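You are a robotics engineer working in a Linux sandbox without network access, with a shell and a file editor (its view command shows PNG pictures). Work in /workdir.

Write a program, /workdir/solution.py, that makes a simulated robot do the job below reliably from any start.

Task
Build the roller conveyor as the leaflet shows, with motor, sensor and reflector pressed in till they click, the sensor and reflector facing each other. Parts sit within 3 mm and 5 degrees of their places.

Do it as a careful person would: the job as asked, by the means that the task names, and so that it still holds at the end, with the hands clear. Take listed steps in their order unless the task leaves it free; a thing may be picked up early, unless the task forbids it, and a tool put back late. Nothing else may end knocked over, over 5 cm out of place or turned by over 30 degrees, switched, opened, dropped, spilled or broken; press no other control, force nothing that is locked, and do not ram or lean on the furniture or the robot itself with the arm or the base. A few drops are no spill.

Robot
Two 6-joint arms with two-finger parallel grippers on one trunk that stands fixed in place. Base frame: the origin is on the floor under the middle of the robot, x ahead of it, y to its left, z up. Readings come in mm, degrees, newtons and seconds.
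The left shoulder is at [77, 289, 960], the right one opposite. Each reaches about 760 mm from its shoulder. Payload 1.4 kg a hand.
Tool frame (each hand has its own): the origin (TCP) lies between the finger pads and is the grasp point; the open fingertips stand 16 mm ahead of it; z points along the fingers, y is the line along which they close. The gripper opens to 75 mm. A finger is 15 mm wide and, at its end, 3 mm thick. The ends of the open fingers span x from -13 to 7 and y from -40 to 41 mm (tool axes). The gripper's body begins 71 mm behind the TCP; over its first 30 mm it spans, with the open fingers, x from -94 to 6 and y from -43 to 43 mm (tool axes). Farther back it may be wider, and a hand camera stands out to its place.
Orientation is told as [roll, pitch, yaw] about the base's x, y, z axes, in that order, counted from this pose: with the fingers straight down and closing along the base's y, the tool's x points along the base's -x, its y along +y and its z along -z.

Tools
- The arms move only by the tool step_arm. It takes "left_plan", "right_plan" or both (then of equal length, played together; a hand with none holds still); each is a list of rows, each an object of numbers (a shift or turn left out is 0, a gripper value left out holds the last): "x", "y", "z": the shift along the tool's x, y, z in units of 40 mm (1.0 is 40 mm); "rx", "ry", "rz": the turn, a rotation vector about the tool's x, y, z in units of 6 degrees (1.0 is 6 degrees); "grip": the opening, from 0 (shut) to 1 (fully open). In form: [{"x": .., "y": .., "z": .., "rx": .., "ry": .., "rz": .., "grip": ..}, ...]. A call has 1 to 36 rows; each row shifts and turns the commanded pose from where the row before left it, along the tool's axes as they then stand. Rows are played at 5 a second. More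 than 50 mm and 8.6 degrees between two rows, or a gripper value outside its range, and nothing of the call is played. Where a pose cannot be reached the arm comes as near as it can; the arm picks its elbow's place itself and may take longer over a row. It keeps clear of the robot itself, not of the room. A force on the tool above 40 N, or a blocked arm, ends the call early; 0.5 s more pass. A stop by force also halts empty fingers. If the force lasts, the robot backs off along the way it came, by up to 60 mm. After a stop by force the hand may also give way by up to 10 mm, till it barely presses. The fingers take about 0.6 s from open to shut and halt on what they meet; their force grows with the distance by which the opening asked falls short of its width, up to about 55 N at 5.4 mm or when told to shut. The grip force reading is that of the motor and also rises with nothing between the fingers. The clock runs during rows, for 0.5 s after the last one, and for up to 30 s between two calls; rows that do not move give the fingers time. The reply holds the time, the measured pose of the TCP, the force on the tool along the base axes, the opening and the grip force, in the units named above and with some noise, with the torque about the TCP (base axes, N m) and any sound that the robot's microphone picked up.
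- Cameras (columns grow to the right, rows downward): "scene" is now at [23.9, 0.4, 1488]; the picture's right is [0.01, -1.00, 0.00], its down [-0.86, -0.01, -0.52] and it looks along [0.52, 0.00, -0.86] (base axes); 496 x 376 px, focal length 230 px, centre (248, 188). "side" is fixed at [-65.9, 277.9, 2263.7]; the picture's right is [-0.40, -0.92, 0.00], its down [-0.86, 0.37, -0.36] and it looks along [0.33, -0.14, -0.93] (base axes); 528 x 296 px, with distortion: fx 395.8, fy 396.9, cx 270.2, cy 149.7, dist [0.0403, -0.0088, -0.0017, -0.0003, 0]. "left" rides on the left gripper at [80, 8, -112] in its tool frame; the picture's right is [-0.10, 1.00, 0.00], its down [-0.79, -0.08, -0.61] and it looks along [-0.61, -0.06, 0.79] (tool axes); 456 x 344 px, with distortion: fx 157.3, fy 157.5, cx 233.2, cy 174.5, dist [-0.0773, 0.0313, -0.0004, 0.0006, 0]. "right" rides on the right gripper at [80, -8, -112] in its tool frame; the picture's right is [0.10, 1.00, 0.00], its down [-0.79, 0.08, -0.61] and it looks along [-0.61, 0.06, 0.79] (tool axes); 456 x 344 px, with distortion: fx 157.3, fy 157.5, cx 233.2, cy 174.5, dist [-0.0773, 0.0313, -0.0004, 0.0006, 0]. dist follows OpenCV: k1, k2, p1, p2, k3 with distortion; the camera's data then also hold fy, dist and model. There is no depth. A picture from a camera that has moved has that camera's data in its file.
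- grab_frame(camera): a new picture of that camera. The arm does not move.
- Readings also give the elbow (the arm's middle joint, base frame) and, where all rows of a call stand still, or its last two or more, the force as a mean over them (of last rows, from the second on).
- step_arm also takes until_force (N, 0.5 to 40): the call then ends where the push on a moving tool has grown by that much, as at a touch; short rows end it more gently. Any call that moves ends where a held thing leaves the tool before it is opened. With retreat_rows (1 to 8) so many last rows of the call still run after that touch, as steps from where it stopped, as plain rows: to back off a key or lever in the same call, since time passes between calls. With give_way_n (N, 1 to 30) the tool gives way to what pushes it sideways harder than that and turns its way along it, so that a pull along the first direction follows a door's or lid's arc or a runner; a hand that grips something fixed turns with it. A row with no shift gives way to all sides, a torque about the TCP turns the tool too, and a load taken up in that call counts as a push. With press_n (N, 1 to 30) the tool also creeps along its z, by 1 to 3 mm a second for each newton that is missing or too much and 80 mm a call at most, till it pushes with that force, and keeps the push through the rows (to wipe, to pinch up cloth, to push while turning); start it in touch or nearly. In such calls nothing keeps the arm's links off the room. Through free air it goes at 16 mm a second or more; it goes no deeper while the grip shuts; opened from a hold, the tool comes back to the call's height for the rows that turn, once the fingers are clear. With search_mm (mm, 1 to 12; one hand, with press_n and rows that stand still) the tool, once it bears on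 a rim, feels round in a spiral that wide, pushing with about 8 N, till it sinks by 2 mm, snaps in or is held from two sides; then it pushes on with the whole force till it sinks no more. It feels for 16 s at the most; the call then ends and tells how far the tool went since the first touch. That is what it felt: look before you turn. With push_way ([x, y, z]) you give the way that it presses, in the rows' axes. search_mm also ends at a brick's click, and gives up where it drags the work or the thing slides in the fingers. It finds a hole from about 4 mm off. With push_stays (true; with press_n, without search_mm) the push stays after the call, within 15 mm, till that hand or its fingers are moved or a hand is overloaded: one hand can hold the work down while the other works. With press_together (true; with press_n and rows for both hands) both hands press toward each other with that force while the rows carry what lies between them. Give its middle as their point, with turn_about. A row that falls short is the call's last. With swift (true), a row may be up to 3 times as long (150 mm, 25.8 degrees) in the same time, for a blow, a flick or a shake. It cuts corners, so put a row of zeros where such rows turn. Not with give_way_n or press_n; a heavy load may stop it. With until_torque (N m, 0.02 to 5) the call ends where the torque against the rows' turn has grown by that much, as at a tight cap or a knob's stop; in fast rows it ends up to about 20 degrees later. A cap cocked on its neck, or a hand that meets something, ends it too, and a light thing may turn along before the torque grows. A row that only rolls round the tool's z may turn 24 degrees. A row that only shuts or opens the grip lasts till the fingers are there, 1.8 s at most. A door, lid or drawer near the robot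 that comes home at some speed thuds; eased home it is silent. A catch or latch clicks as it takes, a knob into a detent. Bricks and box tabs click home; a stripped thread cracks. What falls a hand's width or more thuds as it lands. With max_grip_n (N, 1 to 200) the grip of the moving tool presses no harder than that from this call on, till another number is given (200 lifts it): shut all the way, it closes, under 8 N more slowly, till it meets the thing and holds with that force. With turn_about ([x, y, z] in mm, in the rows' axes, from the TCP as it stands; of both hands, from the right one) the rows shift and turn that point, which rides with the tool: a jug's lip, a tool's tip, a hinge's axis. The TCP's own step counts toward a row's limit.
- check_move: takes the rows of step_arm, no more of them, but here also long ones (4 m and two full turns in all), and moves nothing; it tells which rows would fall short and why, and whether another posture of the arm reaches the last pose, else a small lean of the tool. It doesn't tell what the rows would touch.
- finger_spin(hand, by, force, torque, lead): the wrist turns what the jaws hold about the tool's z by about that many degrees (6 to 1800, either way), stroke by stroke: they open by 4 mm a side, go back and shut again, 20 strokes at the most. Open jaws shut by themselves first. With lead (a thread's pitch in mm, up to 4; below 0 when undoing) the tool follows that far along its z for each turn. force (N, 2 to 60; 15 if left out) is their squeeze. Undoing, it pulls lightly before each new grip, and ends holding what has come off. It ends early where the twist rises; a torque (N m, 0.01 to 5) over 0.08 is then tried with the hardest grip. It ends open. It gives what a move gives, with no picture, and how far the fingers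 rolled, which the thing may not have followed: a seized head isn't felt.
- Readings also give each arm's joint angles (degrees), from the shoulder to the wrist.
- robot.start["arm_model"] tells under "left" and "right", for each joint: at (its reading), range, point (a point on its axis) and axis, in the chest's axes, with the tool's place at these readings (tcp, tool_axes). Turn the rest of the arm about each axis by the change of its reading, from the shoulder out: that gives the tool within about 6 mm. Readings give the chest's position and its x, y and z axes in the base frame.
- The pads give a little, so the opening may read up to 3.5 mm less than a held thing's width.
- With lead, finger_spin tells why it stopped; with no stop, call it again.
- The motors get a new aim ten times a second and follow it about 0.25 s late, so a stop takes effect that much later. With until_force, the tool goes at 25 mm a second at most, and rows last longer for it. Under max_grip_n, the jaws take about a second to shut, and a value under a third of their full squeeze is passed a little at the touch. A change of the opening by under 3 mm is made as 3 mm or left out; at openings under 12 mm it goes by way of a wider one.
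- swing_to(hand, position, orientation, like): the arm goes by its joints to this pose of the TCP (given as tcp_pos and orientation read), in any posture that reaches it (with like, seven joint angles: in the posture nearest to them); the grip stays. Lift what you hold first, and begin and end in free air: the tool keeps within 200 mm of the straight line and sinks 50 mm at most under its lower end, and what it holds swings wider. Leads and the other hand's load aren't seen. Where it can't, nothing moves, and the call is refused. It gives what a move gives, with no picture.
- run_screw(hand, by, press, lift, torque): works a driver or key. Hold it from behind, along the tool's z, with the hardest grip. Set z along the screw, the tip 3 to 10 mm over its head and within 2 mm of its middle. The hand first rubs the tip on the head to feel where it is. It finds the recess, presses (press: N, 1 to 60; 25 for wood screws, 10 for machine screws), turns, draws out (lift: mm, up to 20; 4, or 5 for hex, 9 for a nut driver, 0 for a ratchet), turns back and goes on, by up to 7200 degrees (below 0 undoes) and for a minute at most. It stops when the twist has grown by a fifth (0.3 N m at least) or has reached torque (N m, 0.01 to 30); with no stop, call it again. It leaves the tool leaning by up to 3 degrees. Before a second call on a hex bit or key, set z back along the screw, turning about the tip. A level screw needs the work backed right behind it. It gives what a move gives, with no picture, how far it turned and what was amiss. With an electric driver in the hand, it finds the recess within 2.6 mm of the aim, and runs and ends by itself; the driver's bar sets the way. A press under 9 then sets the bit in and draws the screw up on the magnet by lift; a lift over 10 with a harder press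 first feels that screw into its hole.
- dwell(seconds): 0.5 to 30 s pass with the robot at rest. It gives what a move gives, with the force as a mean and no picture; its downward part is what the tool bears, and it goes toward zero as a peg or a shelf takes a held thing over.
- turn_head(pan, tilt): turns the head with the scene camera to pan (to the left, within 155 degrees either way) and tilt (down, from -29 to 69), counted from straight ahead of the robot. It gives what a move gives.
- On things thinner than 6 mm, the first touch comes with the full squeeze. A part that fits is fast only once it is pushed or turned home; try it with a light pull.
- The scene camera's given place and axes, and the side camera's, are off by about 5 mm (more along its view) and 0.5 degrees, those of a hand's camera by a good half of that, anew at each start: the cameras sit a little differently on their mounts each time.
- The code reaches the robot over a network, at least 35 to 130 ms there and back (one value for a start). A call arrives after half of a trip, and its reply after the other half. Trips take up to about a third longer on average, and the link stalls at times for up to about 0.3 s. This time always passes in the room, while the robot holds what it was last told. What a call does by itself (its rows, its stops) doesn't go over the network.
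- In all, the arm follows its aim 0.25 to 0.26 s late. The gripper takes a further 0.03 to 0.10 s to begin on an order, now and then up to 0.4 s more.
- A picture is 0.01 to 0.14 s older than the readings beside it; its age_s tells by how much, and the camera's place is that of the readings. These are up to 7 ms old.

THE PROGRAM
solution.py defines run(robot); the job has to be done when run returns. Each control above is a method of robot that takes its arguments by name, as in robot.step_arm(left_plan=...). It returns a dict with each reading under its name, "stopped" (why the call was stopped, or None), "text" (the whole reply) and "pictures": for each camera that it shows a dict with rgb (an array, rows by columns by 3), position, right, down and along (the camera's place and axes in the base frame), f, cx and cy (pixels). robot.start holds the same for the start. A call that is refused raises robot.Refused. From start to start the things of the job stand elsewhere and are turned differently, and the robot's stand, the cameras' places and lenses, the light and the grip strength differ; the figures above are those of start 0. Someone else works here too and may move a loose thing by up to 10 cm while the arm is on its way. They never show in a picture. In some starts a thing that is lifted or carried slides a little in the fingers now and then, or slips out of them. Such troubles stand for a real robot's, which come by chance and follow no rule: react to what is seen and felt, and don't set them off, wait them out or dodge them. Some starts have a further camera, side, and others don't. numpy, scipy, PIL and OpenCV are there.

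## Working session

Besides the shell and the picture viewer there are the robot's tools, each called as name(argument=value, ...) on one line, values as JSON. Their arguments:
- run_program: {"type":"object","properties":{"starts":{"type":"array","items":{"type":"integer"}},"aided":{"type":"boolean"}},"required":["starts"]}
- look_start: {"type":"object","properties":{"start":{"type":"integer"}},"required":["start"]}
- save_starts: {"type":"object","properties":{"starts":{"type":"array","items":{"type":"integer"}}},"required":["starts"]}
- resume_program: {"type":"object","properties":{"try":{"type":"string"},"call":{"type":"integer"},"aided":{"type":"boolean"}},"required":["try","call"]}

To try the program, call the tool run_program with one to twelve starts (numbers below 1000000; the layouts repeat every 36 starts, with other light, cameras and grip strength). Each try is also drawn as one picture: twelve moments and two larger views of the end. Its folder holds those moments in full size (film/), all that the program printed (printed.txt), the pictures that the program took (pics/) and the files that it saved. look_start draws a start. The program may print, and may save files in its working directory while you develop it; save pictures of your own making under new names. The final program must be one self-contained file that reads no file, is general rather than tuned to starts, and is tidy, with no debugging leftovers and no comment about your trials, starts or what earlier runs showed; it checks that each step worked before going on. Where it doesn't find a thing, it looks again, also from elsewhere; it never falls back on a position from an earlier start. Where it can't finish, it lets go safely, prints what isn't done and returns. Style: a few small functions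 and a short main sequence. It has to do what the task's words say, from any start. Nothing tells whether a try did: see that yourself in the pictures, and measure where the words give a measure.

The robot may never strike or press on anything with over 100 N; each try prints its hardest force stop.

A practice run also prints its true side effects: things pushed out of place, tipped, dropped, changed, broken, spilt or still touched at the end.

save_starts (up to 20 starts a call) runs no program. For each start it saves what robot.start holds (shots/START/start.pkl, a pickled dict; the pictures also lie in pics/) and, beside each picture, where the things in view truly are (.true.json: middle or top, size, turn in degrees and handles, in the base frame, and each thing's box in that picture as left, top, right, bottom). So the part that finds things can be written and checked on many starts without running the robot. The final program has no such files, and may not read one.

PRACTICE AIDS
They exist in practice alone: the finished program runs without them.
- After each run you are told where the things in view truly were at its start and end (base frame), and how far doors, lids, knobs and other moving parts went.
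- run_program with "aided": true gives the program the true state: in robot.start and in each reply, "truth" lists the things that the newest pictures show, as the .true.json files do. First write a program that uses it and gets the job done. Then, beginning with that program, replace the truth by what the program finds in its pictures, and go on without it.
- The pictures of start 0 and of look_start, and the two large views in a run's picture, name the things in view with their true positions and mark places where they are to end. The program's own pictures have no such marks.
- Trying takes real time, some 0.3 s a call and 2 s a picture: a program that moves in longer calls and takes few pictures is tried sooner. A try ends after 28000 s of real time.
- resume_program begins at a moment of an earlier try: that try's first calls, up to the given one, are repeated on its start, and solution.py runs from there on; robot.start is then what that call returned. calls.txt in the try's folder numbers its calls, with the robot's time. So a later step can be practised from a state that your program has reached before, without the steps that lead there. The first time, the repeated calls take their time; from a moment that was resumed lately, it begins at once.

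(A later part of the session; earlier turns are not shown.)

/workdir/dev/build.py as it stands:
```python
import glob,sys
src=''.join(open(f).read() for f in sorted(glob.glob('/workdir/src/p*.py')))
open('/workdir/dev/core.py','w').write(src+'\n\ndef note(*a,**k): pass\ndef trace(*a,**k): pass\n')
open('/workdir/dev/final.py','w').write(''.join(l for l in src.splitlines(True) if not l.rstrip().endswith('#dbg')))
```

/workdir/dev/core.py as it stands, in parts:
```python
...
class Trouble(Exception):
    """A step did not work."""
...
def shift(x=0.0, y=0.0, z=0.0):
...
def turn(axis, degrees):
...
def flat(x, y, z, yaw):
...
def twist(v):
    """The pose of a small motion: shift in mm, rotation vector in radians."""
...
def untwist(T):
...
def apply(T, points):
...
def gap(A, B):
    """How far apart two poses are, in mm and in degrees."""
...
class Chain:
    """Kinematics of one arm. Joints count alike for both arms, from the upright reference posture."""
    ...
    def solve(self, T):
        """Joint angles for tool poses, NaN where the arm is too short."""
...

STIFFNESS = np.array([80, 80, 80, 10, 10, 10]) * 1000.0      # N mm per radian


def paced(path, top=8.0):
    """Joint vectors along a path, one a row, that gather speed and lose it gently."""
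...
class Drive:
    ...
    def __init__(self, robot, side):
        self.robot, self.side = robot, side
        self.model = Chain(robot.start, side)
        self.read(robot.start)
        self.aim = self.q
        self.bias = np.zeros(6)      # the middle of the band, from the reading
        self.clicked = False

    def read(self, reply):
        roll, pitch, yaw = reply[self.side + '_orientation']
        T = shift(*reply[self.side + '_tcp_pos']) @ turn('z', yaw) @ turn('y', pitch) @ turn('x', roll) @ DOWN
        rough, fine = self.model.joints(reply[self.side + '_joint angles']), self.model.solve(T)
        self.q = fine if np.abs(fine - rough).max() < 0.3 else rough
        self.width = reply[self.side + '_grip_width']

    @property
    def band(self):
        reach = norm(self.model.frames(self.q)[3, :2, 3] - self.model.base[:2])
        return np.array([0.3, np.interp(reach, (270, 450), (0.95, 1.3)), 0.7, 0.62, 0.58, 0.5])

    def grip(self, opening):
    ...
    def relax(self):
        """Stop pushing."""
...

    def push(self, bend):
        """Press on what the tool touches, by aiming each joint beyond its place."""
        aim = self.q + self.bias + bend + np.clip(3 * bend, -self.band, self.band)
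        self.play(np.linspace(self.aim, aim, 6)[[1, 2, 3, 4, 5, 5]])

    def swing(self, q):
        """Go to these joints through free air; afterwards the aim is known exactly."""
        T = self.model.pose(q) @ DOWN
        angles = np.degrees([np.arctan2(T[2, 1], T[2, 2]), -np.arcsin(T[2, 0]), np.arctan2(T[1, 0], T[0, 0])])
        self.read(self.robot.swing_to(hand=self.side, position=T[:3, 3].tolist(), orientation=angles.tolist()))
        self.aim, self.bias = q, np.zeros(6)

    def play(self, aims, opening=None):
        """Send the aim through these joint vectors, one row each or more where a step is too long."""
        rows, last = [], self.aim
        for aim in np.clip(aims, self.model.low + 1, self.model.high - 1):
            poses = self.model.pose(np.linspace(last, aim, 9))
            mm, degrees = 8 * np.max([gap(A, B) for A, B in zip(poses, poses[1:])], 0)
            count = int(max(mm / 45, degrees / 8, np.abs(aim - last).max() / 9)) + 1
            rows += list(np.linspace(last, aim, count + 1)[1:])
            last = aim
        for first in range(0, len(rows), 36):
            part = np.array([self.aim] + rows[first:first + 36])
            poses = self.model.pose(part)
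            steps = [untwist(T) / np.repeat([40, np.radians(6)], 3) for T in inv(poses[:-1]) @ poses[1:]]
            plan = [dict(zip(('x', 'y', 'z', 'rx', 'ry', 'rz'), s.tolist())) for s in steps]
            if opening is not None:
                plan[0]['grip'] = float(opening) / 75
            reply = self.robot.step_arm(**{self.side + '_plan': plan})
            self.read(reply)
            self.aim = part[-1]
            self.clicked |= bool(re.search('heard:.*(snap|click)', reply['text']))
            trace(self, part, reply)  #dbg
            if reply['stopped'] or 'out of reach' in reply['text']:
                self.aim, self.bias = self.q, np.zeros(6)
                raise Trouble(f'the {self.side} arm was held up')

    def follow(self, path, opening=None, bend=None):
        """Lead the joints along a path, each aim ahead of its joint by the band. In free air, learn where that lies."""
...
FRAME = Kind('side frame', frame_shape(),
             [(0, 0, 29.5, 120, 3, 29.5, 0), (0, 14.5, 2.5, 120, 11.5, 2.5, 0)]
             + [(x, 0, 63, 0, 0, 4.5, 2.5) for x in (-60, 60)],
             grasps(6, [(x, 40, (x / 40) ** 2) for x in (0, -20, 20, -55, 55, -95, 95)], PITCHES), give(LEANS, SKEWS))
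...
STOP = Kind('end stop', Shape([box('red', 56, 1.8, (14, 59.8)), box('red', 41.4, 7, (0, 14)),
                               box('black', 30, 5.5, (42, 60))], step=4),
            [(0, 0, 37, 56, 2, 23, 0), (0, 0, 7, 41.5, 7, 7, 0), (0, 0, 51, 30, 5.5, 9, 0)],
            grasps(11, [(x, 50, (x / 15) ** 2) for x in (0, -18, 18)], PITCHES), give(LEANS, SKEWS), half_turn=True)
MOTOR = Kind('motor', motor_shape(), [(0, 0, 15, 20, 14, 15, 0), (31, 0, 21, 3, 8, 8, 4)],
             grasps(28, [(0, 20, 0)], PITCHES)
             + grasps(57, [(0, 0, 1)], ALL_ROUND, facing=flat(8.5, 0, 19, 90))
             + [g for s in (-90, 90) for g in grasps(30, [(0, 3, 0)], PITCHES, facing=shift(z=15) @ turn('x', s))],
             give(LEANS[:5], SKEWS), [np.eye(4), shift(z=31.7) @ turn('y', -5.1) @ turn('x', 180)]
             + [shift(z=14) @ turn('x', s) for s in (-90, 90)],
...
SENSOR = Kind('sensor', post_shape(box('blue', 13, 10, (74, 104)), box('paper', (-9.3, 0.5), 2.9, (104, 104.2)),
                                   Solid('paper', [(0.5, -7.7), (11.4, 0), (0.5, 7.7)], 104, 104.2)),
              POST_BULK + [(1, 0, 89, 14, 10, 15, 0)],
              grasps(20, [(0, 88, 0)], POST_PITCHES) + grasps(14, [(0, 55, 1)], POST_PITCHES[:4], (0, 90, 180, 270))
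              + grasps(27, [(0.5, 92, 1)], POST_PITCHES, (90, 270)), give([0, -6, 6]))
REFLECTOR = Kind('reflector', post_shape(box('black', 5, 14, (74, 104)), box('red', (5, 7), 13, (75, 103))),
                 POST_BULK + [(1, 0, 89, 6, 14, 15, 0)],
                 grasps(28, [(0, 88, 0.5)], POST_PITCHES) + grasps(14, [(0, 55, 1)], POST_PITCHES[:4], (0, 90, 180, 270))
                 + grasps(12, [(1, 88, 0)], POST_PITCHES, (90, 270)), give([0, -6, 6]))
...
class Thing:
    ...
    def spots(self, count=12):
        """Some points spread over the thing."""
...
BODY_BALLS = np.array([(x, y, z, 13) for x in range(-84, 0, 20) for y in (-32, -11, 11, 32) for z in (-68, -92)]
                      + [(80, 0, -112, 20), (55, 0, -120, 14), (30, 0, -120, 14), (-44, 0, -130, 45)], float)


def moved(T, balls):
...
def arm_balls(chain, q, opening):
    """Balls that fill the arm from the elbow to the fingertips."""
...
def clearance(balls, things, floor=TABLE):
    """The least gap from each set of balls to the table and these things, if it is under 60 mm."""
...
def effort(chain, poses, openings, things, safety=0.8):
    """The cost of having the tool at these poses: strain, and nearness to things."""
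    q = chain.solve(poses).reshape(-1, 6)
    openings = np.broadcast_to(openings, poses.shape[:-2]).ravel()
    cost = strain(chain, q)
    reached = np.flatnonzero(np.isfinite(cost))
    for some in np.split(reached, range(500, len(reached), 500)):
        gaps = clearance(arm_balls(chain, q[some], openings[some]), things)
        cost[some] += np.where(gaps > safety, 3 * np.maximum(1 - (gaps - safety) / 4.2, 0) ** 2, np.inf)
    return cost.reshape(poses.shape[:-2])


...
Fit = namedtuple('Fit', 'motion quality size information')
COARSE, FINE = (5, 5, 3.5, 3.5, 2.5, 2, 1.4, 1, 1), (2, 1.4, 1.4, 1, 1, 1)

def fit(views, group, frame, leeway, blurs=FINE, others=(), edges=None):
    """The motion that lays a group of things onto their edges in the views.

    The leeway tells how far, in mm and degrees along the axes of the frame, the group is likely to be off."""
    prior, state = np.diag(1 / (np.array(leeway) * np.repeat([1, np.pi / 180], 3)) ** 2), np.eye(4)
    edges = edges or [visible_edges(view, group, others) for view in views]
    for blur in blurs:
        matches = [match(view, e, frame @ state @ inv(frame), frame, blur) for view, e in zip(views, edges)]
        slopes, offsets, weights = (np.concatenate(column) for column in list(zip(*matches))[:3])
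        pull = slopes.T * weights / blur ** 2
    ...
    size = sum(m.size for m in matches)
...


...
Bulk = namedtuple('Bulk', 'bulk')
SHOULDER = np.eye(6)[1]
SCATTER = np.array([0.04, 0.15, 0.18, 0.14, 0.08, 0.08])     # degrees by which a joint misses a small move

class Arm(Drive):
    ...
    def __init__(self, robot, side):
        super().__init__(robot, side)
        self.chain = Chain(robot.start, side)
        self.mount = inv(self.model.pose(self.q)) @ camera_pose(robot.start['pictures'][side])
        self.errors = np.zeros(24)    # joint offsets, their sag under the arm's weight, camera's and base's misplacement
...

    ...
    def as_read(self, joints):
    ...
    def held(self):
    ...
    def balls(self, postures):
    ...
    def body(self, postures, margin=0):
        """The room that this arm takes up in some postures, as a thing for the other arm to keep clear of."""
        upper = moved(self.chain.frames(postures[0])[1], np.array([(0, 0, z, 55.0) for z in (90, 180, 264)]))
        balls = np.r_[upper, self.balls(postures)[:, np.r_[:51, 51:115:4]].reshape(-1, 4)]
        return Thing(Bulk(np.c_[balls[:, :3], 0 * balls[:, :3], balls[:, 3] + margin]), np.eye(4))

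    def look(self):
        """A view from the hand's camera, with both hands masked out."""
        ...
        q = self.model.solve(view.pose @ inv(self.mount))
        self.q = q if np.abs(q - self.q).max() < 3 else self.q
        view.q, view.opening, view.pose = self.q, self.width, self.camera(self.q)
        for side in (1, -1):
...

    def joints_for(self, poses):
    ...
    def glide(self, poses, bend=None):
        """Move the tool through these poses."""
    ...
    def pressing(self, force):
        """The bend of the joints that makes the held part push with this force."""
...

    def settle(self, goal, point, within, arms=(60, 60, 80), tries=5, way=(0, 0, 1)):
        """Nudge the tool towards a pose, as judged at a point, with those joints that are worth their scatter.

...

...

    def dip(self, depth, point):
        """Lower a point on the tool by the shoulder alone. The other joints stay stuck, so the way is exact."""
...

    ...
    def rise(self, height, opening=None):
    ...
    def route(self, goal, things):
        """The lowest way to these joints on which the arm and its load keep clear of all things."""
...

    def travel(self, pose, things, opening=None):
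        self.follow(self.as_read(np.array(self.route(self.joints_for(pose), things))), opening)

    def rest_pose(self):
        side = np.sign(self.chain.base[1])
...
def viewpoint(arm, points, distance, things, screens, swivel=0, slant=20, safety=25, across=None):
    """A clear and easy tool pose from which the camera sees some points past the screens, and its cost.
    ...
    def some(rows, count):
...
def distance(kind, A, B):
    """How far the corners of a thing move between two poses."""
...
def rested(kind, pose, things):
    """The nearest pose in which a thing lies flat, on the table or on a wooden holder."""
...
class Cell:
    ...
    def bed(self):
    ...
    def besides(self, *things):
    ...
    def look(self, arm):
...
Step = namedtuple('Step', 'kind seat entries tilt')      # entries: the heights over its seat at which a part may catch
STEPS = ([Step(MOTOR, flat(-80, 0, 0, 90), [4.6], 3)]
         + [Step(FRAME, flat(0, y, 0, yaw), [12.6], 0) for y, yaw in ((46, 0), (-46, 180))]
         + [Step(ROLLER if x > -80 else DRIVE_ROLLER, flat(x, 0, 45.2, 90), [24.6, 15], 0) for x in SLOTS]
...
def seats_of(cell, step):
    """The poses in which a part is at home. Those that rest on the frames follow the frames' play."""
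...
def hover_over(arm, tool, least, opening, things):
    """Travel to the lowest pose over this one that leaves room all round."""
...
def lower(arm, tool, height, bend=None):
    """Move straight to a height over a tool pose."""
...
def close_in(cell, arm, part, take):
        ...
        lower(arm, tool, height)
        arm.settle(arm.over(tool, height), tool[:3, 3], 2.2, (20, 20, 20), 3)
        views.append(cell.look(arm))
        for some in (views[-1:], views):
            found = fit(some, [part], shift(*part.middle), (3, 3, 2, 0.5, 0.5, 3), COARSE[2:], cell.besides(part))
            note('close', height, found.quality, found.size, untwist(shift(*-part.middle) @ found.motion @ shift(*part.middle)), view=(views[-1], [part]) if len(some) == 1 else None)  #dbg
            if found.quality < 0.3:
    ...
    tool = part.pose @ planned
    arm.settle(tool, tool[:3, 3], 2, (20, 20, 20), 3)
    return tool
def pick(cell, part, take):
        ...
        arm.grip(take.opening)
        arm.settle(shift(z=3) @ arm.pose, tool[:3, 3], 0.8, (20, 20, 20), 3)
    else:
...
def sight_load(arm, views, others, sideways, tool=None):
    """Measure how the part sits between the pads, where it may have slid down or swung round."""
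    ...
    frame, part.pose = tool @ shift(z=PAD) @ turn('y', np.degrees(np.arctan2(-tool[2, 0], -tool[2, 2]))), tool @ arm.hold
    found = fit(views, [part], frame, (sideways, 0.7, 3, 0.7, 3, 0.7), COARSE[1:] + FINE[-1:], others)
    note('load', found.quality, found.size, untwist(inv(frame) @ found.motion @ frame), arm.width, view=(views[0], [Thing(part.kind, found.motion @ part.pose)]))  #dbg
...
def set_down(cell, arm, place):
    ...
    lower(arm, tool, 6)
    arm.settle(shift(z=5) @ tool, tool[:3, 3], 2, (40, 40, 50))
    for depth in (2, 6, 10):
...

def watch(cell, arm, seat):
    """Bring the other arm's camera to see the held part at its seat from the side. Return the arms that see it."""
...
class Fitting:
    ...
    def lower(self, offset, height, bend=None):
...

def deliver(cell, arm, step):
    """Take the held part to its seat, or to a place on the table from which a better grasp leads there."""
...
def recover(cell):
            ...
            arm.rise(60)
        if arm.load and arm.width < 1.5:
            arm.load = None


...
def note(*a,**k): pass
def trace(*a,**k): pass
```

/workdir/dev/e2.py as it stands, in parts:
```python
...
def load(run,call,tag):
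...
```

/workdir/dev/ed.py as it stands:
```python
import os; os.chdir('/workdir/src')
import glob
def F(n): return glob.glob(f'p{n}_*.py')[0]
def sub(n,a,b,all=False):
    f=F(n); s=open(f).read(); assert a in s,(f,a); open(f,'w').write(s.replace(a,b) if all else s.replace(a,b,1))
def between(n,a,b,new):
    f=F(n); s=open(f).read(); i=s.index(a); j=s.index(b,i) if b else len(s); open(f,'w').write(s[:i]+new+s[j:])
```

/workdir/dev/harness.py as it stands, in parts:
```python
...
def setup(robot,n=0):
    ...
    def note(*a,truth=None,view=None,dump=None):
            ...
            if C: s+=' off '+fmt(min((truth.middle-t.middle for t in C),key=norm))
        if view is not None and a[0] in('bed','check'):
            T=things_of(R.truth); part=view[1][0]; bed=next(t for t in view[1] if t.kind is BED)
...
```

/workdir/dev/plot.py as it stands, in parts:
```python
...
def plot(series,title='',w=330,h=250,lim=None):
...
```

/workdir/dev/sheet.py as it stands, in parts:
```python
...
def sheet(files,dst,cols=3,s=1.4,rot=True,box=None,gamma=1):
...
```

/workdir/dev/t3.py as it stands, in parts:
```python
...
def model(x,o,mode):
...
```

View /workdir/runs/022_start7/film/08_1933s.png

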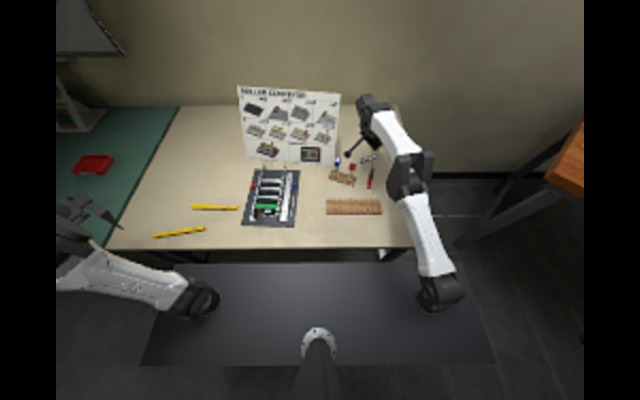

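```bash
cd /workdir/dev; for r in 7 3; do awk '$2=="r" && $5<-60 && $6<20 {print $1,$12,$13,$14,$15,$16,$17,"|",$19,$20,$21,$22,$23,$24}' ../runs/022_start$r/trace.txt | head -30; echo; done; cat pl1.py
```

```text
45 -0.02 -0.92 0.58 0.44 0.57 0.32 | -0.02 -0.90 0.26 -0.43 0.07 0.10
50 -0.11 -1.37 1.00 0.35 -0.68 -0.81 | 0.01 -0.05 -0.08 -0.17 0.05 0.06
127 -0.14 1.07 -1.03 0.40 -0.80 -0.61 | -0.04 0.02 0.05 -0.42 0.50 -0.03
162 -0.33 -0.99 0.72 0.40 -0.43 -0.66 | -0.08 0.24 -0.25 -0.04 0.20 0.27
337 0.04 -0.67 0.22 0.78 -0.66 -0.86 | -0.12 0.11 -0.31 -0.11 0.28 0.08
494 -0.06 -0.93 -1.20 0.49 -0.64 -0.92 | -0.01 0.15 -0.55 0.40 0.26 0.01
520 -0.10 -1.11 -0.89 0.37 -0.66 -0.81 | -0.05 0.30 -0.44 0.01 0.24 -0.07
570 0.07 -1.09 -0.87 0.35 -0.75 -0.95 | -0.06 0.29 -0.30 -0.19 0.26 0.06
1436 0.08 -0.05 -1.07 0.33 -0.79 -1.04 | -0.13 0.28 -0.58 -0.37 0.40 0.35
1437 0.09 -0.07 -1.05 0.33 -0.79 -1.05 | -0.13 0.28 -0.58 -0.37 0.40 0.35
1473 0.01 -0.89 0.48 0.15 -0.67 -0.92 | -0.02 0.47 -0.94 -0.06 0.16 -0.10
1506 0.10 -1.29 1.04 0.35 -0.70 -1.04 | -0.11 0.62 -0.50 -0.30 0.21 0.16
1507 0.31 -1.19 0.90 0.19 -0.73 -1.04 | -0.11 0.62 -0.50 -0.30 0.21 0.16
1556 0.07 -1.27 1.20 0.08 -0.68 -0.19 | 0.05 0.85 -1.66 1.46 0.01 0.15
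1561 0.21 -1.12 0.58 0.44 -0.76 -1.07 | 0.03 0.69 -1.17 0.40 0.06 -0.01
1569 0.03 1.05 -0.96 0.34 -0.79 -1.21 | 0.34 0.64 -0.02 -0.11 -0.02 -0.44
1579 0.20 -1.10 0.55 0.45 0.54 -0.02 | 0.01 0.69 -0.42 -0.19 0.03 -0.05
1587 -0.07 -1.18 1.13 0.19 0.76 0.33 | 0.03 0.65 -0.24 -0.07 -0.09 -0.08
1594 -0.10 1.21 -1.09 0.43 -0.44 -0.87 | -0.06 0.39 0.01 -0.24 -0.03 0.20
1595 0.15 -0.92 1.09 -1.10 -0.44 -0.82 | -0.06 0.39 0.01 -0.24 -0.03 0.20
1607 0.16 -0.86 0.53 0.35 -0.63 -0.92 | 0.06 0.88 -1.42 -0.10 0.12 -0.04
1615 0.14 1.18 -0.81 0.21 -0.79 -1.14 | 0.40 0.92 -0.18 -0.28 -0.01 -0.31
1625 0.22 -1.01 0.69 0.26 0.59 0.14 | 0.05 0.80 -0.72 -0.15 -0.10 -0.10
1633 0.16 -1.26 1.01 0.24 0.64 0.15 | 0.07 0.64 -0.20 -0.14 -0.10 -0.08
1640 -0.08 1.04 -0.85 0.32 -0.36 -0.63 | 0.00 0.35 -0.03 -0.30 -0.07 0.09
1641 0.10 -0.93 1.37 -1.31 -0.48 -0.72 | 0.00 0.35 -0.03 -0.30 -0.07 0.09
1655 0.37 -0.96 0.91 0.11 0.51 -0.06 | 0.17 0.36 -0.10 -0.55 -0.07 -0.07
1661 0.22 1.26 -0.94 0.39 -0.59 -0.92 | 0.68 0.36 0.17 -0.55 -0.09 -0.40
1667 0.21 0.95 -0.56 0.02 0.49 -0.04 | 0.26 0.42 0.16 -0.69 0.05 -0.07
1673 0.29 -0.94 0.72 0.38 0.45 -0.09 | 0.29 0.40 -0.29 -0.57 -0.02 -0.20

43 -0.53 -1.00 0.29 0.53 0.70 0.78 | -0.06 -0.24 0.04 -0.10 -0.01 0.05
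48 -0.38 -1.21 0.55 0.70 -0.79 -0.47 | -0.05 0.26 -0.79 0.09 0.14 0.14
153 -0.13 -1.04 -1.41 0.91 -0.78 -0.51 | -0.09 0.18 -0.44 -0.04 0.56 0.39
233 -0.52 1.05 -1.16 0.68 -0.64 0.55 | -0.05 0.07 -0.43 0.01 -0.38 0.19
841 -0.25 -1.05 0.42 0.69 -0.27 0.64 | 0.17 -0.31 -0.62 0.21 0.34 -0.05

import sys,pickle,time
from aid import *
from lay import truth
def seats_of(kind,T):
    S=[T]+[T@turn('z',180)]*kind.half_turn
    if kind in(ROLLER,DRIVE_ROLLER): S=[s@turn('x',r) for s in S for r in LEANS]
    return np.array(S)
ORDER=[(MOTOR,flat(-80,0,10,90)),(FRAME,flat(0,46,10,0)),(FRAME,flat(0,-46,10,180)),(DRIVE_ROLLER,flat(-80,0,55.2,90))]+[(ROLLER,flat(x,0,55.2,90)) for x in(-40,0,40,80)]+[(RAIL,flat(0,y,68.8,0)) for y in(46,-46)]+[(STOP,flat(106,0,38.7,90)),(SENSOR,flat(40,-88,10,90)),(REFLECTOR,flat(40,88,10,-90))]
def settle(kind,P):
    r=min(kind.rests,key=lambda r:norm(r[2,:3]-P[2,:3])); return flat(P[0,3],P[1,3],TABLE,yaw_of(P))@r
if __name__=='__main__':
  for s in map(int,sys.argv[1:]):
    d=pickle.load(open(f'../shots/{s}/start.pkl','rb')); chains=[Chain(d,h) for h in('left','right')]
    th=things_of(truth(s),1-2*(s%2)); bed=[t for t in th if t.kind is BED][0]
    if not any(t.kind is LEAFLET for t in th): th.append(Thing(LEAFLET,shift(max(bed.pose[0,3]+170,590),bed.pose[1,3],740)))
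    th.append(Thing(MOUNT,shift(0,0,820)))
    out=[]; t0=time.time(); oth=lambda p:[t for t in th if t is not p]
    for kind,T in ORDER:
        S=seats_of(kind,bed.pose@T); txt=''
        C=[t for t in th if t.kind is kind and not t.fitted]
        if not C: out.append('-'); continue
        seated=put_costs(chains,kind,S,th).min(0)
        part=min(C,key=lambda p:best_take(chains,p,seated,oth(p)).cost) if len(C)>1 else C[0]
        for i in range(4):
            k=plan_take(chains,part,S,oth(part))
            if k.cost>15:
              B=in_the_way(chains,part,oth(part))
              for b in B:
                F=free_places(b,th); c=put_costs(chains,b.kind,F,oth(b)); k=best_take(chains,b,c.min(0),oth(b)); b.pose=F[c[:,k.arm,k.grasp].argmin()]; txt+=f'[{b.kind.name[:3]}{k.cost:.0f}]'
              if B: k=plan_take(chains,part,S,oth(part))
            if k.tool is None: txt+='INF'; break
            dg=gap(k.tool,part.pose@kind.grips[k.grasp])[1]
            txt+='LR'[k.arm]+(f'{k.cost:.0f}')+(f'^{dg:.0f}' if dg>1 else '')
            c=effort(chains[k.arm],S@kind.grips[k.grasp],opened(kind.widths[k.grasp],4),oth(part)).min()
            if c<REGRASP: break
            P,on,_=detours(chains,part,seated,oth(part)); c2=on+effort(chains[k.arm],P@kind.grips[k.grasp],opened(kind.widths[k.grasp],4),oth(part))
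            if c<c2.min(): break
            part.pose=settle(kind,P[c2.argmin()])
        part.pose=S[0]; part.fitted=True; out.append(txt)
    print(s,np.round(bed.pose[:2,3]),round(yaw_of(bed.pose)),' '.join(out),f'{time.time()-t0:.0f}s',flush=True)
```

```bash
cd /workdir/dev; cat > lg.py <<'E'
import numpy as np,glob,sys
from plot import plot
from sheet import sheet
ims=[]
for d in sorted(glob.glob('/workdir/runs/022*'))[1:]:
    X=[]; last={}
    for l in open(d+'/trace.txt'):
        if l[0].isdigit():
            p=l.split(); q=np.array(p[4:10],float); lag=np.array(p[11:17],float)
            if p[1] in last and int(p[2])>6 and np.abs(lag).max()<5: X.append(np.r_[q,lag,q-last[p[1]],p[1]=='l'])
            last[p[1]]=q
    X=np.array(X)
    for j in (1,2,3,4):
        ims.append(plot([(X[m,2],X[m,6+j]) for m in (X[:,12+j]>1,X[:,12+j]<-1)],f'{d[-7:]} J{j+1} vs J3',w=400,h=280,lim=(-70,70,-4,4)))
sheet(ims,'/workdir/view/a.png',4,1,False)
E
python lg.py
```

```text
(no output)
```

View /workdir/view/a.png

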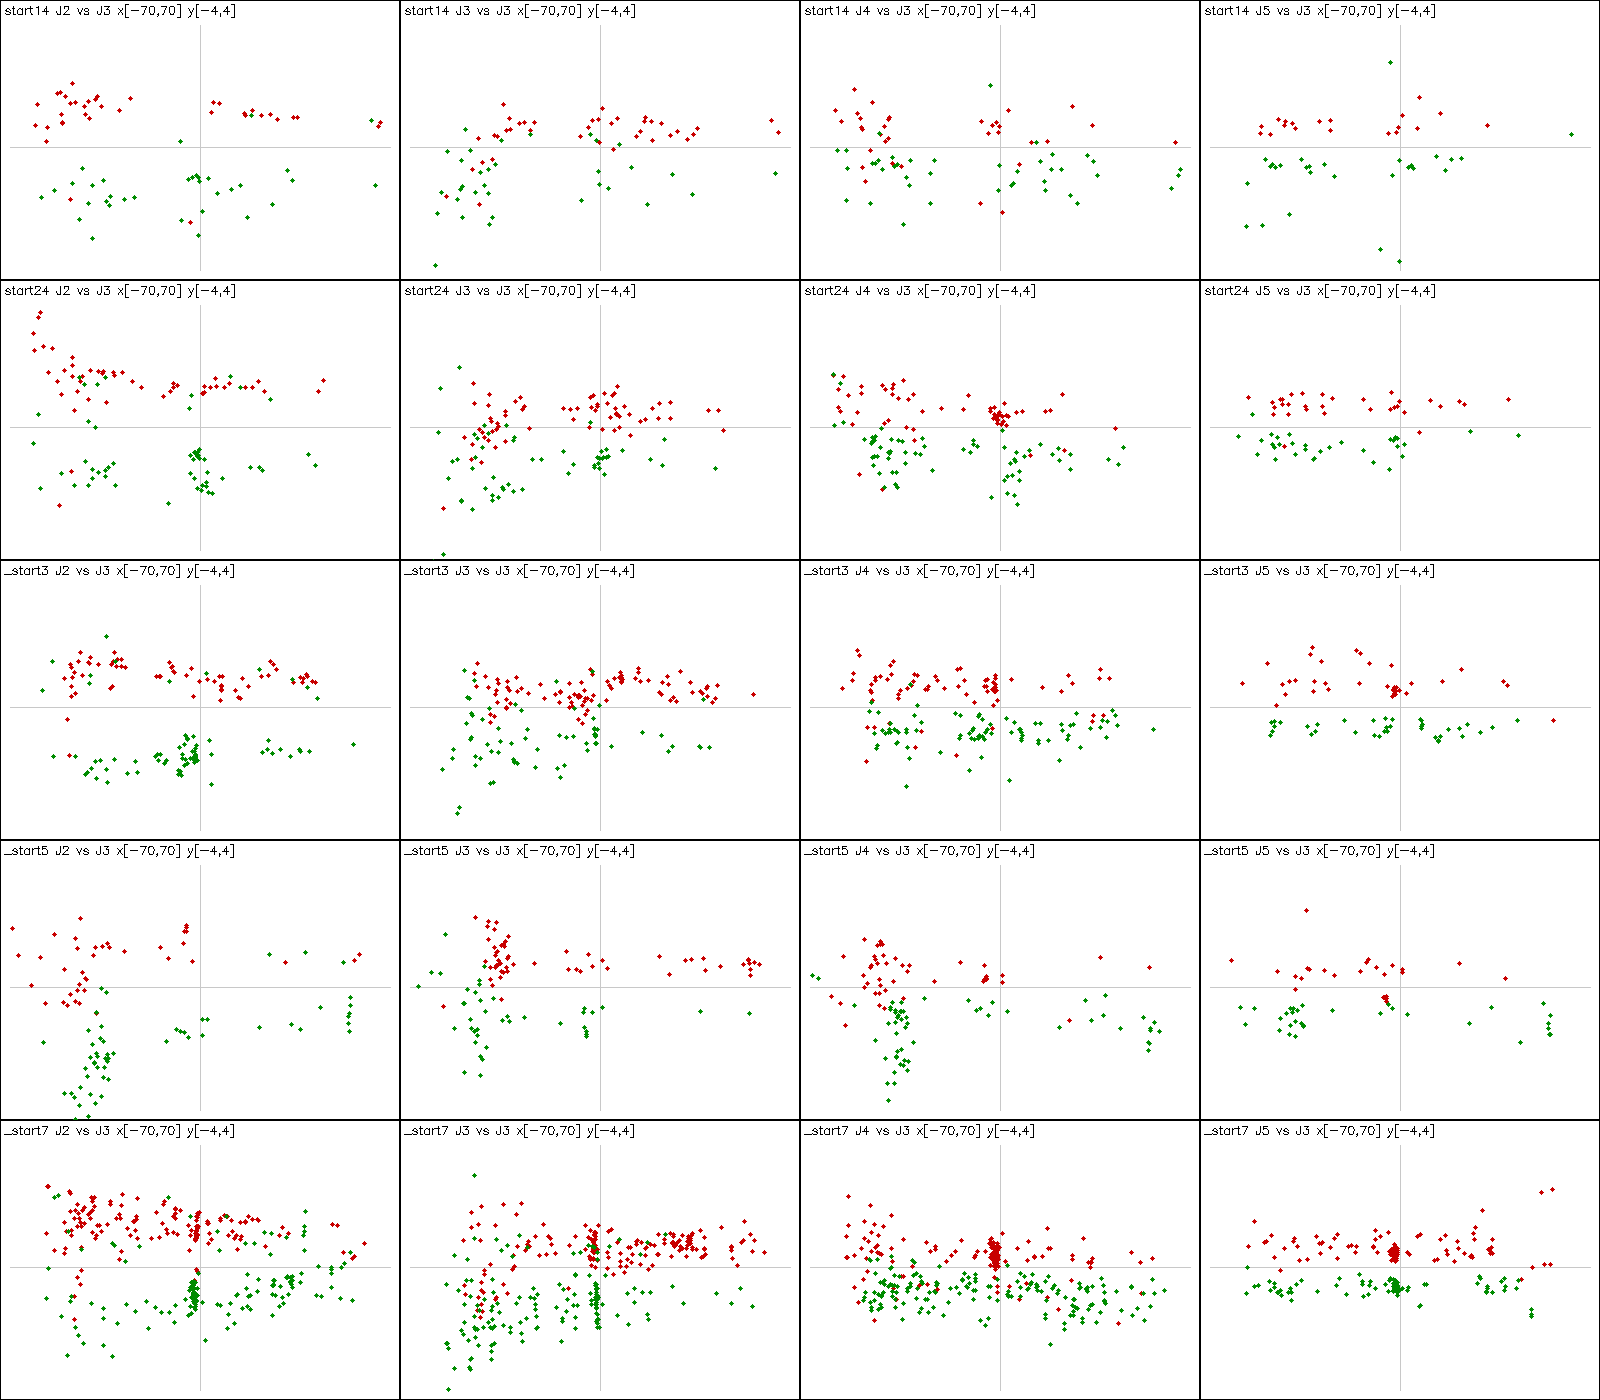

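```bash
cd /workdir/dev; cat > /tmp/e1.py <<'E'
import sys; sys.path.insert(0,'/workdir/dev')
from ed import *
# ---- drive
sub(2,"STIFFNESS = np.array([80, 80, 80, 10, 10, 10]) * 1000.0      # N mm per radian\n",
"STIFFNESS = np.array([80, 80, 80, 10, 10, 10]) * 1000.0      # N mm per radian\nPLAY = np.array([0.17, 0, 0, 0, 0, 0])                       # degrees that a motor turns either way before its link follows\n")
sub(2,"""        self.read(robot.start)
        self.aim = self.q
""","""        self.q = self.reading = self.aim = self.model.joints(robot.start[side + '_joint angles'])
        self.read(robot.start)
""")
sub(2,"""        self.q = fine if np.abs(fine - rough).max() < 0.3 else rough
        self.width = reply[self.side + '_grip_width']
""","""        self.accept(fine if np.abs(fine - rough).max() < 0.3 else rough)
        self.width = reply[self.side + '_grip_width']

    def accept(self, reading):
        self.reading, self.q = reading, np.clip(self.q, reading - PLAY, reading + PLAY)
""")
sub(2,"np.array([0.3, np.interp(reach, (270, 450), (0.95, 1.3)), 0.7, 0.62, 0.58, 0.5])","np.array([0.47, np.interp(reach, (270, 490), (0.95, 1.5)), 0.7, 0.62, 0.6, 0.5])")
between(2,"    def push(self, bend):","    def swing(",'''    def push(self, *bends):
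        """Press on what the tool touches, by aiming each joint beyond its place."""
        aims = self.q + self.bias + bends + np.clip(3 * np.array(bends), -self.band, self.band)
        self.play([*np.linspace(self.aim, aims[0], 5)[1:], *aims, aims[-1]])

''')
sub(2,"self.aim, self.bias = self.q, np.zeros(6)\n                raise","self.aim, self.bias = self.reading, np.zeros(6)\n                raise")
# ---- vision
sub(5,'''def fit(views, group, frame, leeway, blurs=FINE, others=(), edges=None):
    """The motion that lays a group of things onto their edges in the views.

    The leeway tells how far, in mm and degrees along the axes of the frame, the group is likely to be off."""
''','''def doubt(view, frame):
    """The covariance that remains however many edges one view matches: mostly of the distance."""
    sight = np.r_[(inv(frame) @ view.pose)[:3, 3], 0, 0, 0]
    return np.diag(np.repeat([0.3, 0.017], 3) ** 2) + np.outer(sight, sight) * 0.02 ** 2


def fit(views, group, frame, leeway, blurs=FINE, others=(), edges=None, wary=False):
    """The motion that lays a group of things onto their edges in the views.

    The leeway tells how far, in mm and degrees along the axes of the frame, the group is likely to be off."""
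''')
between(5,"        slopes, offsets, weights = (np.concatenate","\n\n\n# ---" if False else None,'''        information, pull = np.zeros((6, 6)), -prior @ untwist(state)
        for view, m in zip(views, matches):
            weighted = m.slopes.T * m.weights / blur ** 2
            weighted = np.linalg.solve(np.eye(6) + wary * weighted @ m.slopes @ doubt(view, frame), weighted)
            information, pull = information + weighted @ m.slopes, pull + weighted @ m.offsets
        state = state @ twist(np.linalg.solve(information + prior, pull))
    size = sum(m.size for m in matches)
    return Fit(frame @ state @ inv(frame), sum(m.weights.sum() for m in matches) / (size + 1e-9), size, information)
''')
# ---- plan
sub(4,"""        gaps = clearance(arm_balls(chain, q[some], openings[some]), things)
        cost[some] += np.where(gaps > safety, 3 * np.maximum(1 - (gaps - safety) / 4.2, 0) ** 2, np.inf)
""","""        balls = arm_balls(chain, q[some], openings[some])
        gaps = clearance(balls, things)
        cost[some] += np.where(gaps > safety, 3 * np.maximum(1 - (gaps - safety) / 4.2, 0) ** 2, np.inf)
        rising = np.concatenate([balls[gaps > safety, :BULKY] + [0, 0, rise, 0] for rise in (0, 25)], 1)
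        cost[some[gaps > safety]] += 12 * np.maximum(1 - clearance(rising, shaky, 0) / 22, 0) ** 2
""")
sub(4,"    reached = np.flatnonzero(np.isfinite(cost))\n","    reached = np.flatnonzero(np.isfinite(cost))\n    shaky = [t for t in things if t.kind in (FRAME, STOP, SENSOR, REFLECTOR) and not t.fitted]\n")
sub(4,"(-44, 0, -130, 45)], float)\n","(-44, 0, -130, 45)], float)\nBULKY = 7 + len(BODY_BALLS)                      # so many of an arm's balls are not its fingers'\n")
# ---- hand
sub(6,"SCATTER = np.array([0.04,","SCATTER = np.array([0.08,")
sub(6,"inv(self.model.pose(self.q)) @ camera_pose","inv(self.model.pose(self.reading)) @ camera_pose")
sub(6,"        self.q = q if np.abs(q - self.q).max() < 3 else self.q\n","        self.accept(q if np.abs(q - self.reading).max() < 3 else self.reading)\n")
sub(6,"np.r_[:51, 51:115:4]","np.r_[:BULKY, BULKY:115:4]")
between(6,"    def settle(self, goal","    def dip(",'''    def nudge(self, goal, point, within, arms, way=(0, 0, 1)):
        """Move the tool towards a pose, as judged at a point, with those joints that are worth their scatter.

        Turns count with the arms as levers; a miss along the way on which the tool will come down counts little.
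        Return False if it is near enough already."""
        scale = np.diag([1, 1, 0.5 if way[2] == 1 else 0.2, *arms])
        scale[:2, 2] = -np.divide(way[:2], way[2])
        levers, miss = scale @ self.chain.levers(self.joints, point).T * np.pi / 180, scale @ self.miss(goal, point)
        if norm(miss) < within:
            return False
        options = []
        for used in np.array(list(itertools.product((0, 1), repeat=6))[1:]):
            step = np.linalg.lstsq(levers * used, miss, rcond=None)[0]
            options.append((norm(levers @ step - miss) ** 2 + norm(levers * used * SCATTER) ** 2, step))
        self.follow(paced([self.q, self.q + min(options, key=lambda option: option[0])[1]], 3))
        note('nudge', miss[:3], miss[3:], list(min(options, key=lambda option: option[0])[1]))  #dbg
        return True

    def settle(self, goal, within, arms=(20, 20, 20)):
        for _ in range(3):
            self.nudge(goal, goal[:3, 3], within, arms)

    def rub(self, force):
        """Press the held part down while a growing sideways force circles round, so that it finds its way in."""
        angles, sizes = np.arange(30) * 0.63, np.r_[np.linspace(1, 2.6, 27), 1.5, 0.5, 0]
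        self.push(*[self.pressing((size * np.cos(a), size * np.sin(a), -force)) + WRIST * size * np.sin(1.5 * a) / 3
                    for a, size in zip(angles, sizes)])

''')
sub(6,"SHOULDER = np.eye(6)[1]\n","SHOULDER, WRIST = np.eye(6)[[1, 5]]\n")
sub(6,"""    def travel(self, pose, things, opening=None):
        self.follow(self.as_read(np.array(self.route(self.joints_for(pose), things))), opening)
""","""    def travel(self, pose, things, opening=None):
        self.bias = self.bias * (0.2 if gap(self.pose, pose)[0] > 200 else 1)
        self.follow(self.as_read(np.array(self.route(self.joints_for(pose), things))), opening)
""")
# ---- work
sub(9,"Step(MOTOR, flat(-80, 0, 0, 90), [4.6], 3)","Step(MOTOR, flat(-80, 0, 0, 90), [4.6], 4.5)")
sub(9,"+ [Step(FRAME, flat(0, y, 0, yaw), [12.6], 0) for y, yaw in ((46, 0), (-46, 180))]","+ [Step(FRAME, flat(0, 46, 0, 0), [34, 12.6], 0), Step(FRAME, flat(0, -46, 0, 180), [12.6], 0)]")
sub(9,"arm.settle(arm.over(tool, height), tool[:3, 3], 2.2, (20, 20, 20), 3)","arm.settle(arm.over(tool, height), 2.2)")
sub(9,"COARSE[2:], cell.besides(part))\n            note('close'","COARSE[2:], cell.besides(part), wary=len(some) > 1)\n            note('close'")
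sub(9,"arm.settle(tool, tool[:3, 3], 2, (20, 20, 20), 3)","arm.settle(tool, 2)")
sub(9,"arm.settle(shift(z=3) @ arm.pose, tool[:3, 3], 0.8, (20, 20, 20), 3)","arm.settle(shift(z=3) @ arm.pose, 0.8)")
sub(9,"COARSE[1:] + FINE[-1:], others)","COARSE[1:] + FINE[-1:], others, wary=True)")
sub(9,"arm.settle(shift(z=5) @ tool, tool[:3, 3], 2, (40, 40, 50))","arm.settle(shift(z=5) @ tool, 2, (40, 40, 50))")
between(9,"def watch(","def deliver(",'''def watch(cell, arm, seat, slant):
    """Bring the other arm's camera to see the held part over its seat from the side. Return the arms that see it."""
    tools = shift(z=np.array([30, 10, 80])) @ seat @ inv(arm.hold)
    postures = [arm.joints, *np.where(np.isnan(arm.chain.solve(tools)), arm.joints, arm.chain.solve(tools))]
    part = Thing(arm.load.kind, tools[0] @ arm.hold)
    sight, things = part.middle - (tools[0] @ arm.mount)[:3, 3], [*cell.things, Thing(part.kind, arm.held)]
    pose, cost = viewpoint(arm.partner, part.spots(24), 215, things + [arm.body(postures, 25)],
                           cell.things + [arm.body(postures[1:2])], slant=slant, across=sight / norm(sight))
    eye = part.middle - (pose @ arm.partner.mount)[:3, 3]  #dbg
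    note('watch', cost, norm(eye), np.degrees(np.arccos(eye @ sight / norm(eye) / norm(sight))))  #dbg
    if np.isinf(cost):
        return [arm]
    arm.partner.travel(pose, things, 75)
    return [arm, arm.partner]


def sight_assembly(cell, arm, part):
    """A view that is set right by the assembly in it, and the motion from the arm's world to the true one."""
    view, assembly = cell.look(arm), cell.assembly
    found = fit([view], assembly, shift(*part.middle), (4, 4, 4, 1, 1, 1), COARSE[1:], [part, *cell.besides(part, *assembly)])
    note('view', found.quality, found.size, untwist(shift(*-part.middle) @ found.motion @ shift(*part.middle)))  #dbg
    if found.quality < 0.35:
        raise Trouble('the bed is not where it was')
    view.pose = inv(found.motion) @ view.pose
    return view, inv(found.motion)


def measure_play(cell, views, part):
    """Find where the frames stand within the play of their pins."""
    for frame in [t for t in cell.assembly if t.kind is FRAME]:
        frame.pose = seat = cell.bed.pose @ frame.seat
        frame.pose = fit(views, [frame], seat, (1, 1, 0.1, 0.2, 0.1, 0.5), FINE, [part, *cell.besides(part, frame)]).motion @ seat


class Fitting:
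    """Puts the part that an arm holds into one of a step's seats."""

    def __init__(self, cell, arm, step, index):
        self.cell, self.arm, self.step, self.index = cell, arm, step, index
        self.part, self.seat, self.arms = arm.load, seats_of(cell, step)[index], [arm]
        arm.clicked = False

    def locate(self):
        """Measure where the seat lies for this arm."""
        self.part.pose = self.arm.held
        view, motion = sight_assembly(self.cell, self.arm, self.part)
        self.seat = inv(motion) @ seats_of(self.cell, self.step)[self.index]
        note('bed', self.offset(), view=(view, [Thing(self.part.kind, motion @ self.arm.held)] + self.cell.assembly))  #dbg
        return view, motion

    def sight(self):
        """Measure the seat, and with both cameras the part in the fingers."""
        view, motion = self.locate()
        views = [view] + [sight_assembly(self.cell, other, self.part)[0] for other in self.arms[1:]]
        measure_play(self.cell, views, self.part)
        sight_load(self.arm, views, self.cell.things, 3 if len(views) > 1 else 0.3, motion @ self.arm.pose)
        self.seat = inv(motion) @ seats_of(self.cell, self.step)[self.index]
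        note('both', self.offset(), view=(views[-1], [self.part] + self.cell.assembly))  #dbg

    def offset(self):  #dbg
        return untwist(inv(self.seat) @ self.arm.held)  #dbg
  #dbg
    def heights(self):
        """How far the part's corners are above their places."""
        corners = self.part.kind.shape.corners
        return apply(self.arm.held, corners)[:, 2] - apply(self.seat, corners)[:, 2]

    def dip(self, offset, entry, room):
        """Hold the part at an offset with some room over an entry, so that the shoulder alone swings it in, and do that."""
        arm, length = self.arm, self.part.kind.shape.corners[:, 0].max()
        for round_ in range(8):
            goal = shift(z=entry) @ self.seat @ offset
            joints, point = arm.joints_for(goal @ inv(arm.hold)), goal[:3, 3]
            way = arm.chain.levers(joints, point)[1, :3]
            over = arm.chain.pose(joints + SHOULDER * np.degrees(room / way[2]))
            if gap(arm.pose, over)[0] > 10:
                lower(arm, over, 0)
            elif not arm.nudge(over, point, 0.7 + 0.1 * round_, np.maximum(np.array([0.25, 0.25, 0.6]) * length, 15), way):
                break
            self.locate()
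        note('aimed', arm.miss(over, point), way / way[2], round_)  #dbg
        arm.dip(self.heights().mean() - entry + 6, point)
        note('dipped', entry, self.offset())  #dbg

    def passed(self, entry):
        return self.heights().max() < entry - 2.5

    def drop_in(self, attempt):
        """Lower the part into its seat, on later attempts a little aside."""
        arm, entries = self.arm, self.step.entries
        offset = shift(*np.array([np.cos(2.4 * attempt), np.sin(2.4 * attempt)]) * 0.7 * np.sqrt(attempt // 2))
        for above, entry in zip([99] + entries, entries):
            if not self.passed(entry):
                self.dip(offset, entry, min(above - entry - 4, 8))
                arm.push(arm.pressing((0, 0, -1.5 if entry > entries[-1] else -3.5)))
                self.locate()
            if not self.passed(entry):
                arm.rub(4)
                self.locate()
                note('rubbed', entry, self.offset())  #dbg
            if not self.passed(entry):
                return False
        for _ in range(2):
            arm.push(arm.pressing((0, 0, -3)))
        self.sight()
        note('seated', self.heights().min(), self.heights().max())  #dbg
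        return self.heights().mean() < 0.4 * entries[-1] and self.heights().max() < 0.6 * entries[-1]

    def slide_in(self, attempt):
        """Set the part's foot down with a corner in its socket, slide it into that corner, stand it up and press."""
        arm, entry, corners = self.arm, self.step.entries[0], np.array([45, 135, 225, 315])
        offsets = turn('z', corners) @ shift(-4) @ turn('y', self.step.tilt) @ turn('z', -corners)
        ways = (self.seat @ turn('z', corners))[:, :3, 0]
        cost = effort(arm.chain, shift(z=entry) @ self.seat @ offsets @ inv(arm.hold), arm.width, self.cell.things, 0)
        cost -= ways @ (self.seat[:3, 3] - arm.chain.base) / 125
        best = np.argsort(cost)[attempt // 2 % max(1, min(np.isfinite(cost).sum(), 3))]
        note('corner', cost, best)  #dbg
        self.dip(offsets[best], entry, 8)
        arm.glide([shift(*ways[best] * mm) @ arm.pose for mm in (3, 6, 9)], arm.pressing(ways[best] - [0, 0, 2.5]))
        note('slid', self.offset())  #dbg
        if norm((arm.held - self.seat)[:2, 3]) > 7:
            return False
        upright = untwist(inv(arm.held) @ shift(*arm.held[:3, 3] - self.seat[:3, 3]) @ self.seat)
        arm.glide([arm.held @ twist(share * upright) @ inv(arm.hold) for share in (0.33, 0.67, 1)],
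                  arm.pressing(ways[best] - [0, 0, 3]))
        note('upright', self.offset())  #dbg
        arm.push(arm.pressing((0, 0, -4)))
        self.locate()
        if self.heights().mean() > 7:
            arm.rub(4)
            self.locate()
        note('sunk', self.heights().min(), self.heights().max())  #dbg
        return self.heights().mean() < 7 and self.press_home(24 if attempt < 3 else 30)

    def press_home(self, limit):
        """Press on the part, harder and harder, till it clicks."""
        for force in range(12, limit + 1, 6):
            with contextlib.suppress(Trouble):
                if not self.arm.clicked:
                    self.arm.push(self.arm.pressing((0, 0, -force)))
                    note('press', force, self.offset())  #dbg
        return self.arm.clicked

    def insert(self):
        """Get the part in. Where it stays on a rim, lift it, look anew and try again."""
        arm = self.arm
        hover_over(arm, self.seat @ inv(arm.hold), HOVER, arm.width, self.cell.things)
        for attempt in range(ATTEMPTS):
            self.arms = watch(self.cell, arm, self.seat, (50, 20, 70)[attempt % 3])
            self.sight()
            if (self.slide_in if self.step.tilt else self.drop_in)(attempt):
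                return
            arm.relax()
            arm.rise(HOVER - self.heights().mean())
        raise Trouble(f'the {self.part.kind.name} does not go in')

    def check(self):
        """Measure the part that has been let go against the bed, and count it as fitted if it is at home."""
        cell, part = self.cell, self.part
        part.pose = seat = seats_of(cell, self.step)[self.index]
        views = [sight_assembly(cell, arm, part)[0] for arm in self.arms]
        found = fit(views, [part], seat, (2, 2, 2, 2, 2, 2), COARSE[2:], cell.besides(part), wary=True)
        part.seat = inv(cell.bed.pose) @ seat
        part.fitted = self.arm.clicked or found.quality > 0.3 and distance(part.kind, found.motion @ seat, seat) < 7
        part.pose = seat if part.fitted else found.motion @ seat
        note('check', part.fitted, found.quality, found.size, untwist(inv(seat) @ found.motion @ seat), view=(views[-1], [part] + cell.assembly))  #dbg


''')
sub(9,"\n\ndef seats_of(","HOVER = 50                               # the height over its seat at which a part is clear of all\nATTEMPTS = 6\n\n\ndef seats_of(")
sub(9,"""        if arm.load and arm.width < 1.5:
            arm.load = None
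""","""        if arm.load:
            arm.grip(0)
        if arm.load and arm.width < 1.5:
            arm.load.pose, arm.load.votes = rested(arm.load.kind, arm.held, cell.things), 0.0
            cell.things.append(arm.load)
            arm.load = None
""")
E
python /tmp/e1.py; python build.py; sed -i "s/a\[0\] in('bed','check')/a[0] in('bed','both','check')/" harness.py
python - <<'E'
import sys; sys.path.insert(0,'/workdir/dev')
from core import *
import pickle
d=pickle.load(open('/workdir/shots/0/start.pkl','rb')); c=Chain(d,'left'); print(arm_balls(c,np.zeros((1,6)),np.array([20.])).shape,BULKY,len(BODY_BALLS))
E
sed -n 1,14p ../src/p9_work.py
```

```text
(1, 115, 4) 51 44


# ---------------------------------------------------------------- handling the parts

Step = namedtuple('Step', 'kind seat entries tilt')      # entries: the heights over its seat at which a part may catch
STEPS = ([Step(MOTOR, flat(-80, 0, 0, 90), [4.6], 4.5)]
         + [Step(FRAME, flat(0, 46, 0, 0), [34, 12.6], 0), Step(FRAME, flat(0, -46, 0, 180), [12.6], 0)]
         + [Step(ROLLER if x > -80 else DRIVE_ROLLER, flat(x, 0, 45.2, 90), [24.6, 15], 0) for x in SLOTS]
         + [Step(RAIL, flat(0, y, 58.8, 0), [11], 0) for y in (46, -46)]
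         + [Step(STOP, flat(106, 0, 28.7, 90), [30, 15], 0),
            Step(SENSOR, flat(40, -88, 0, 90), [12.2], 7), Step(REFLECTOR, flat(40, 88, 0, -90), [12.2], 7)])
HOVER = 50                               # the height over its seat at which a part is clear of all
ATTEMPTS = 6
```

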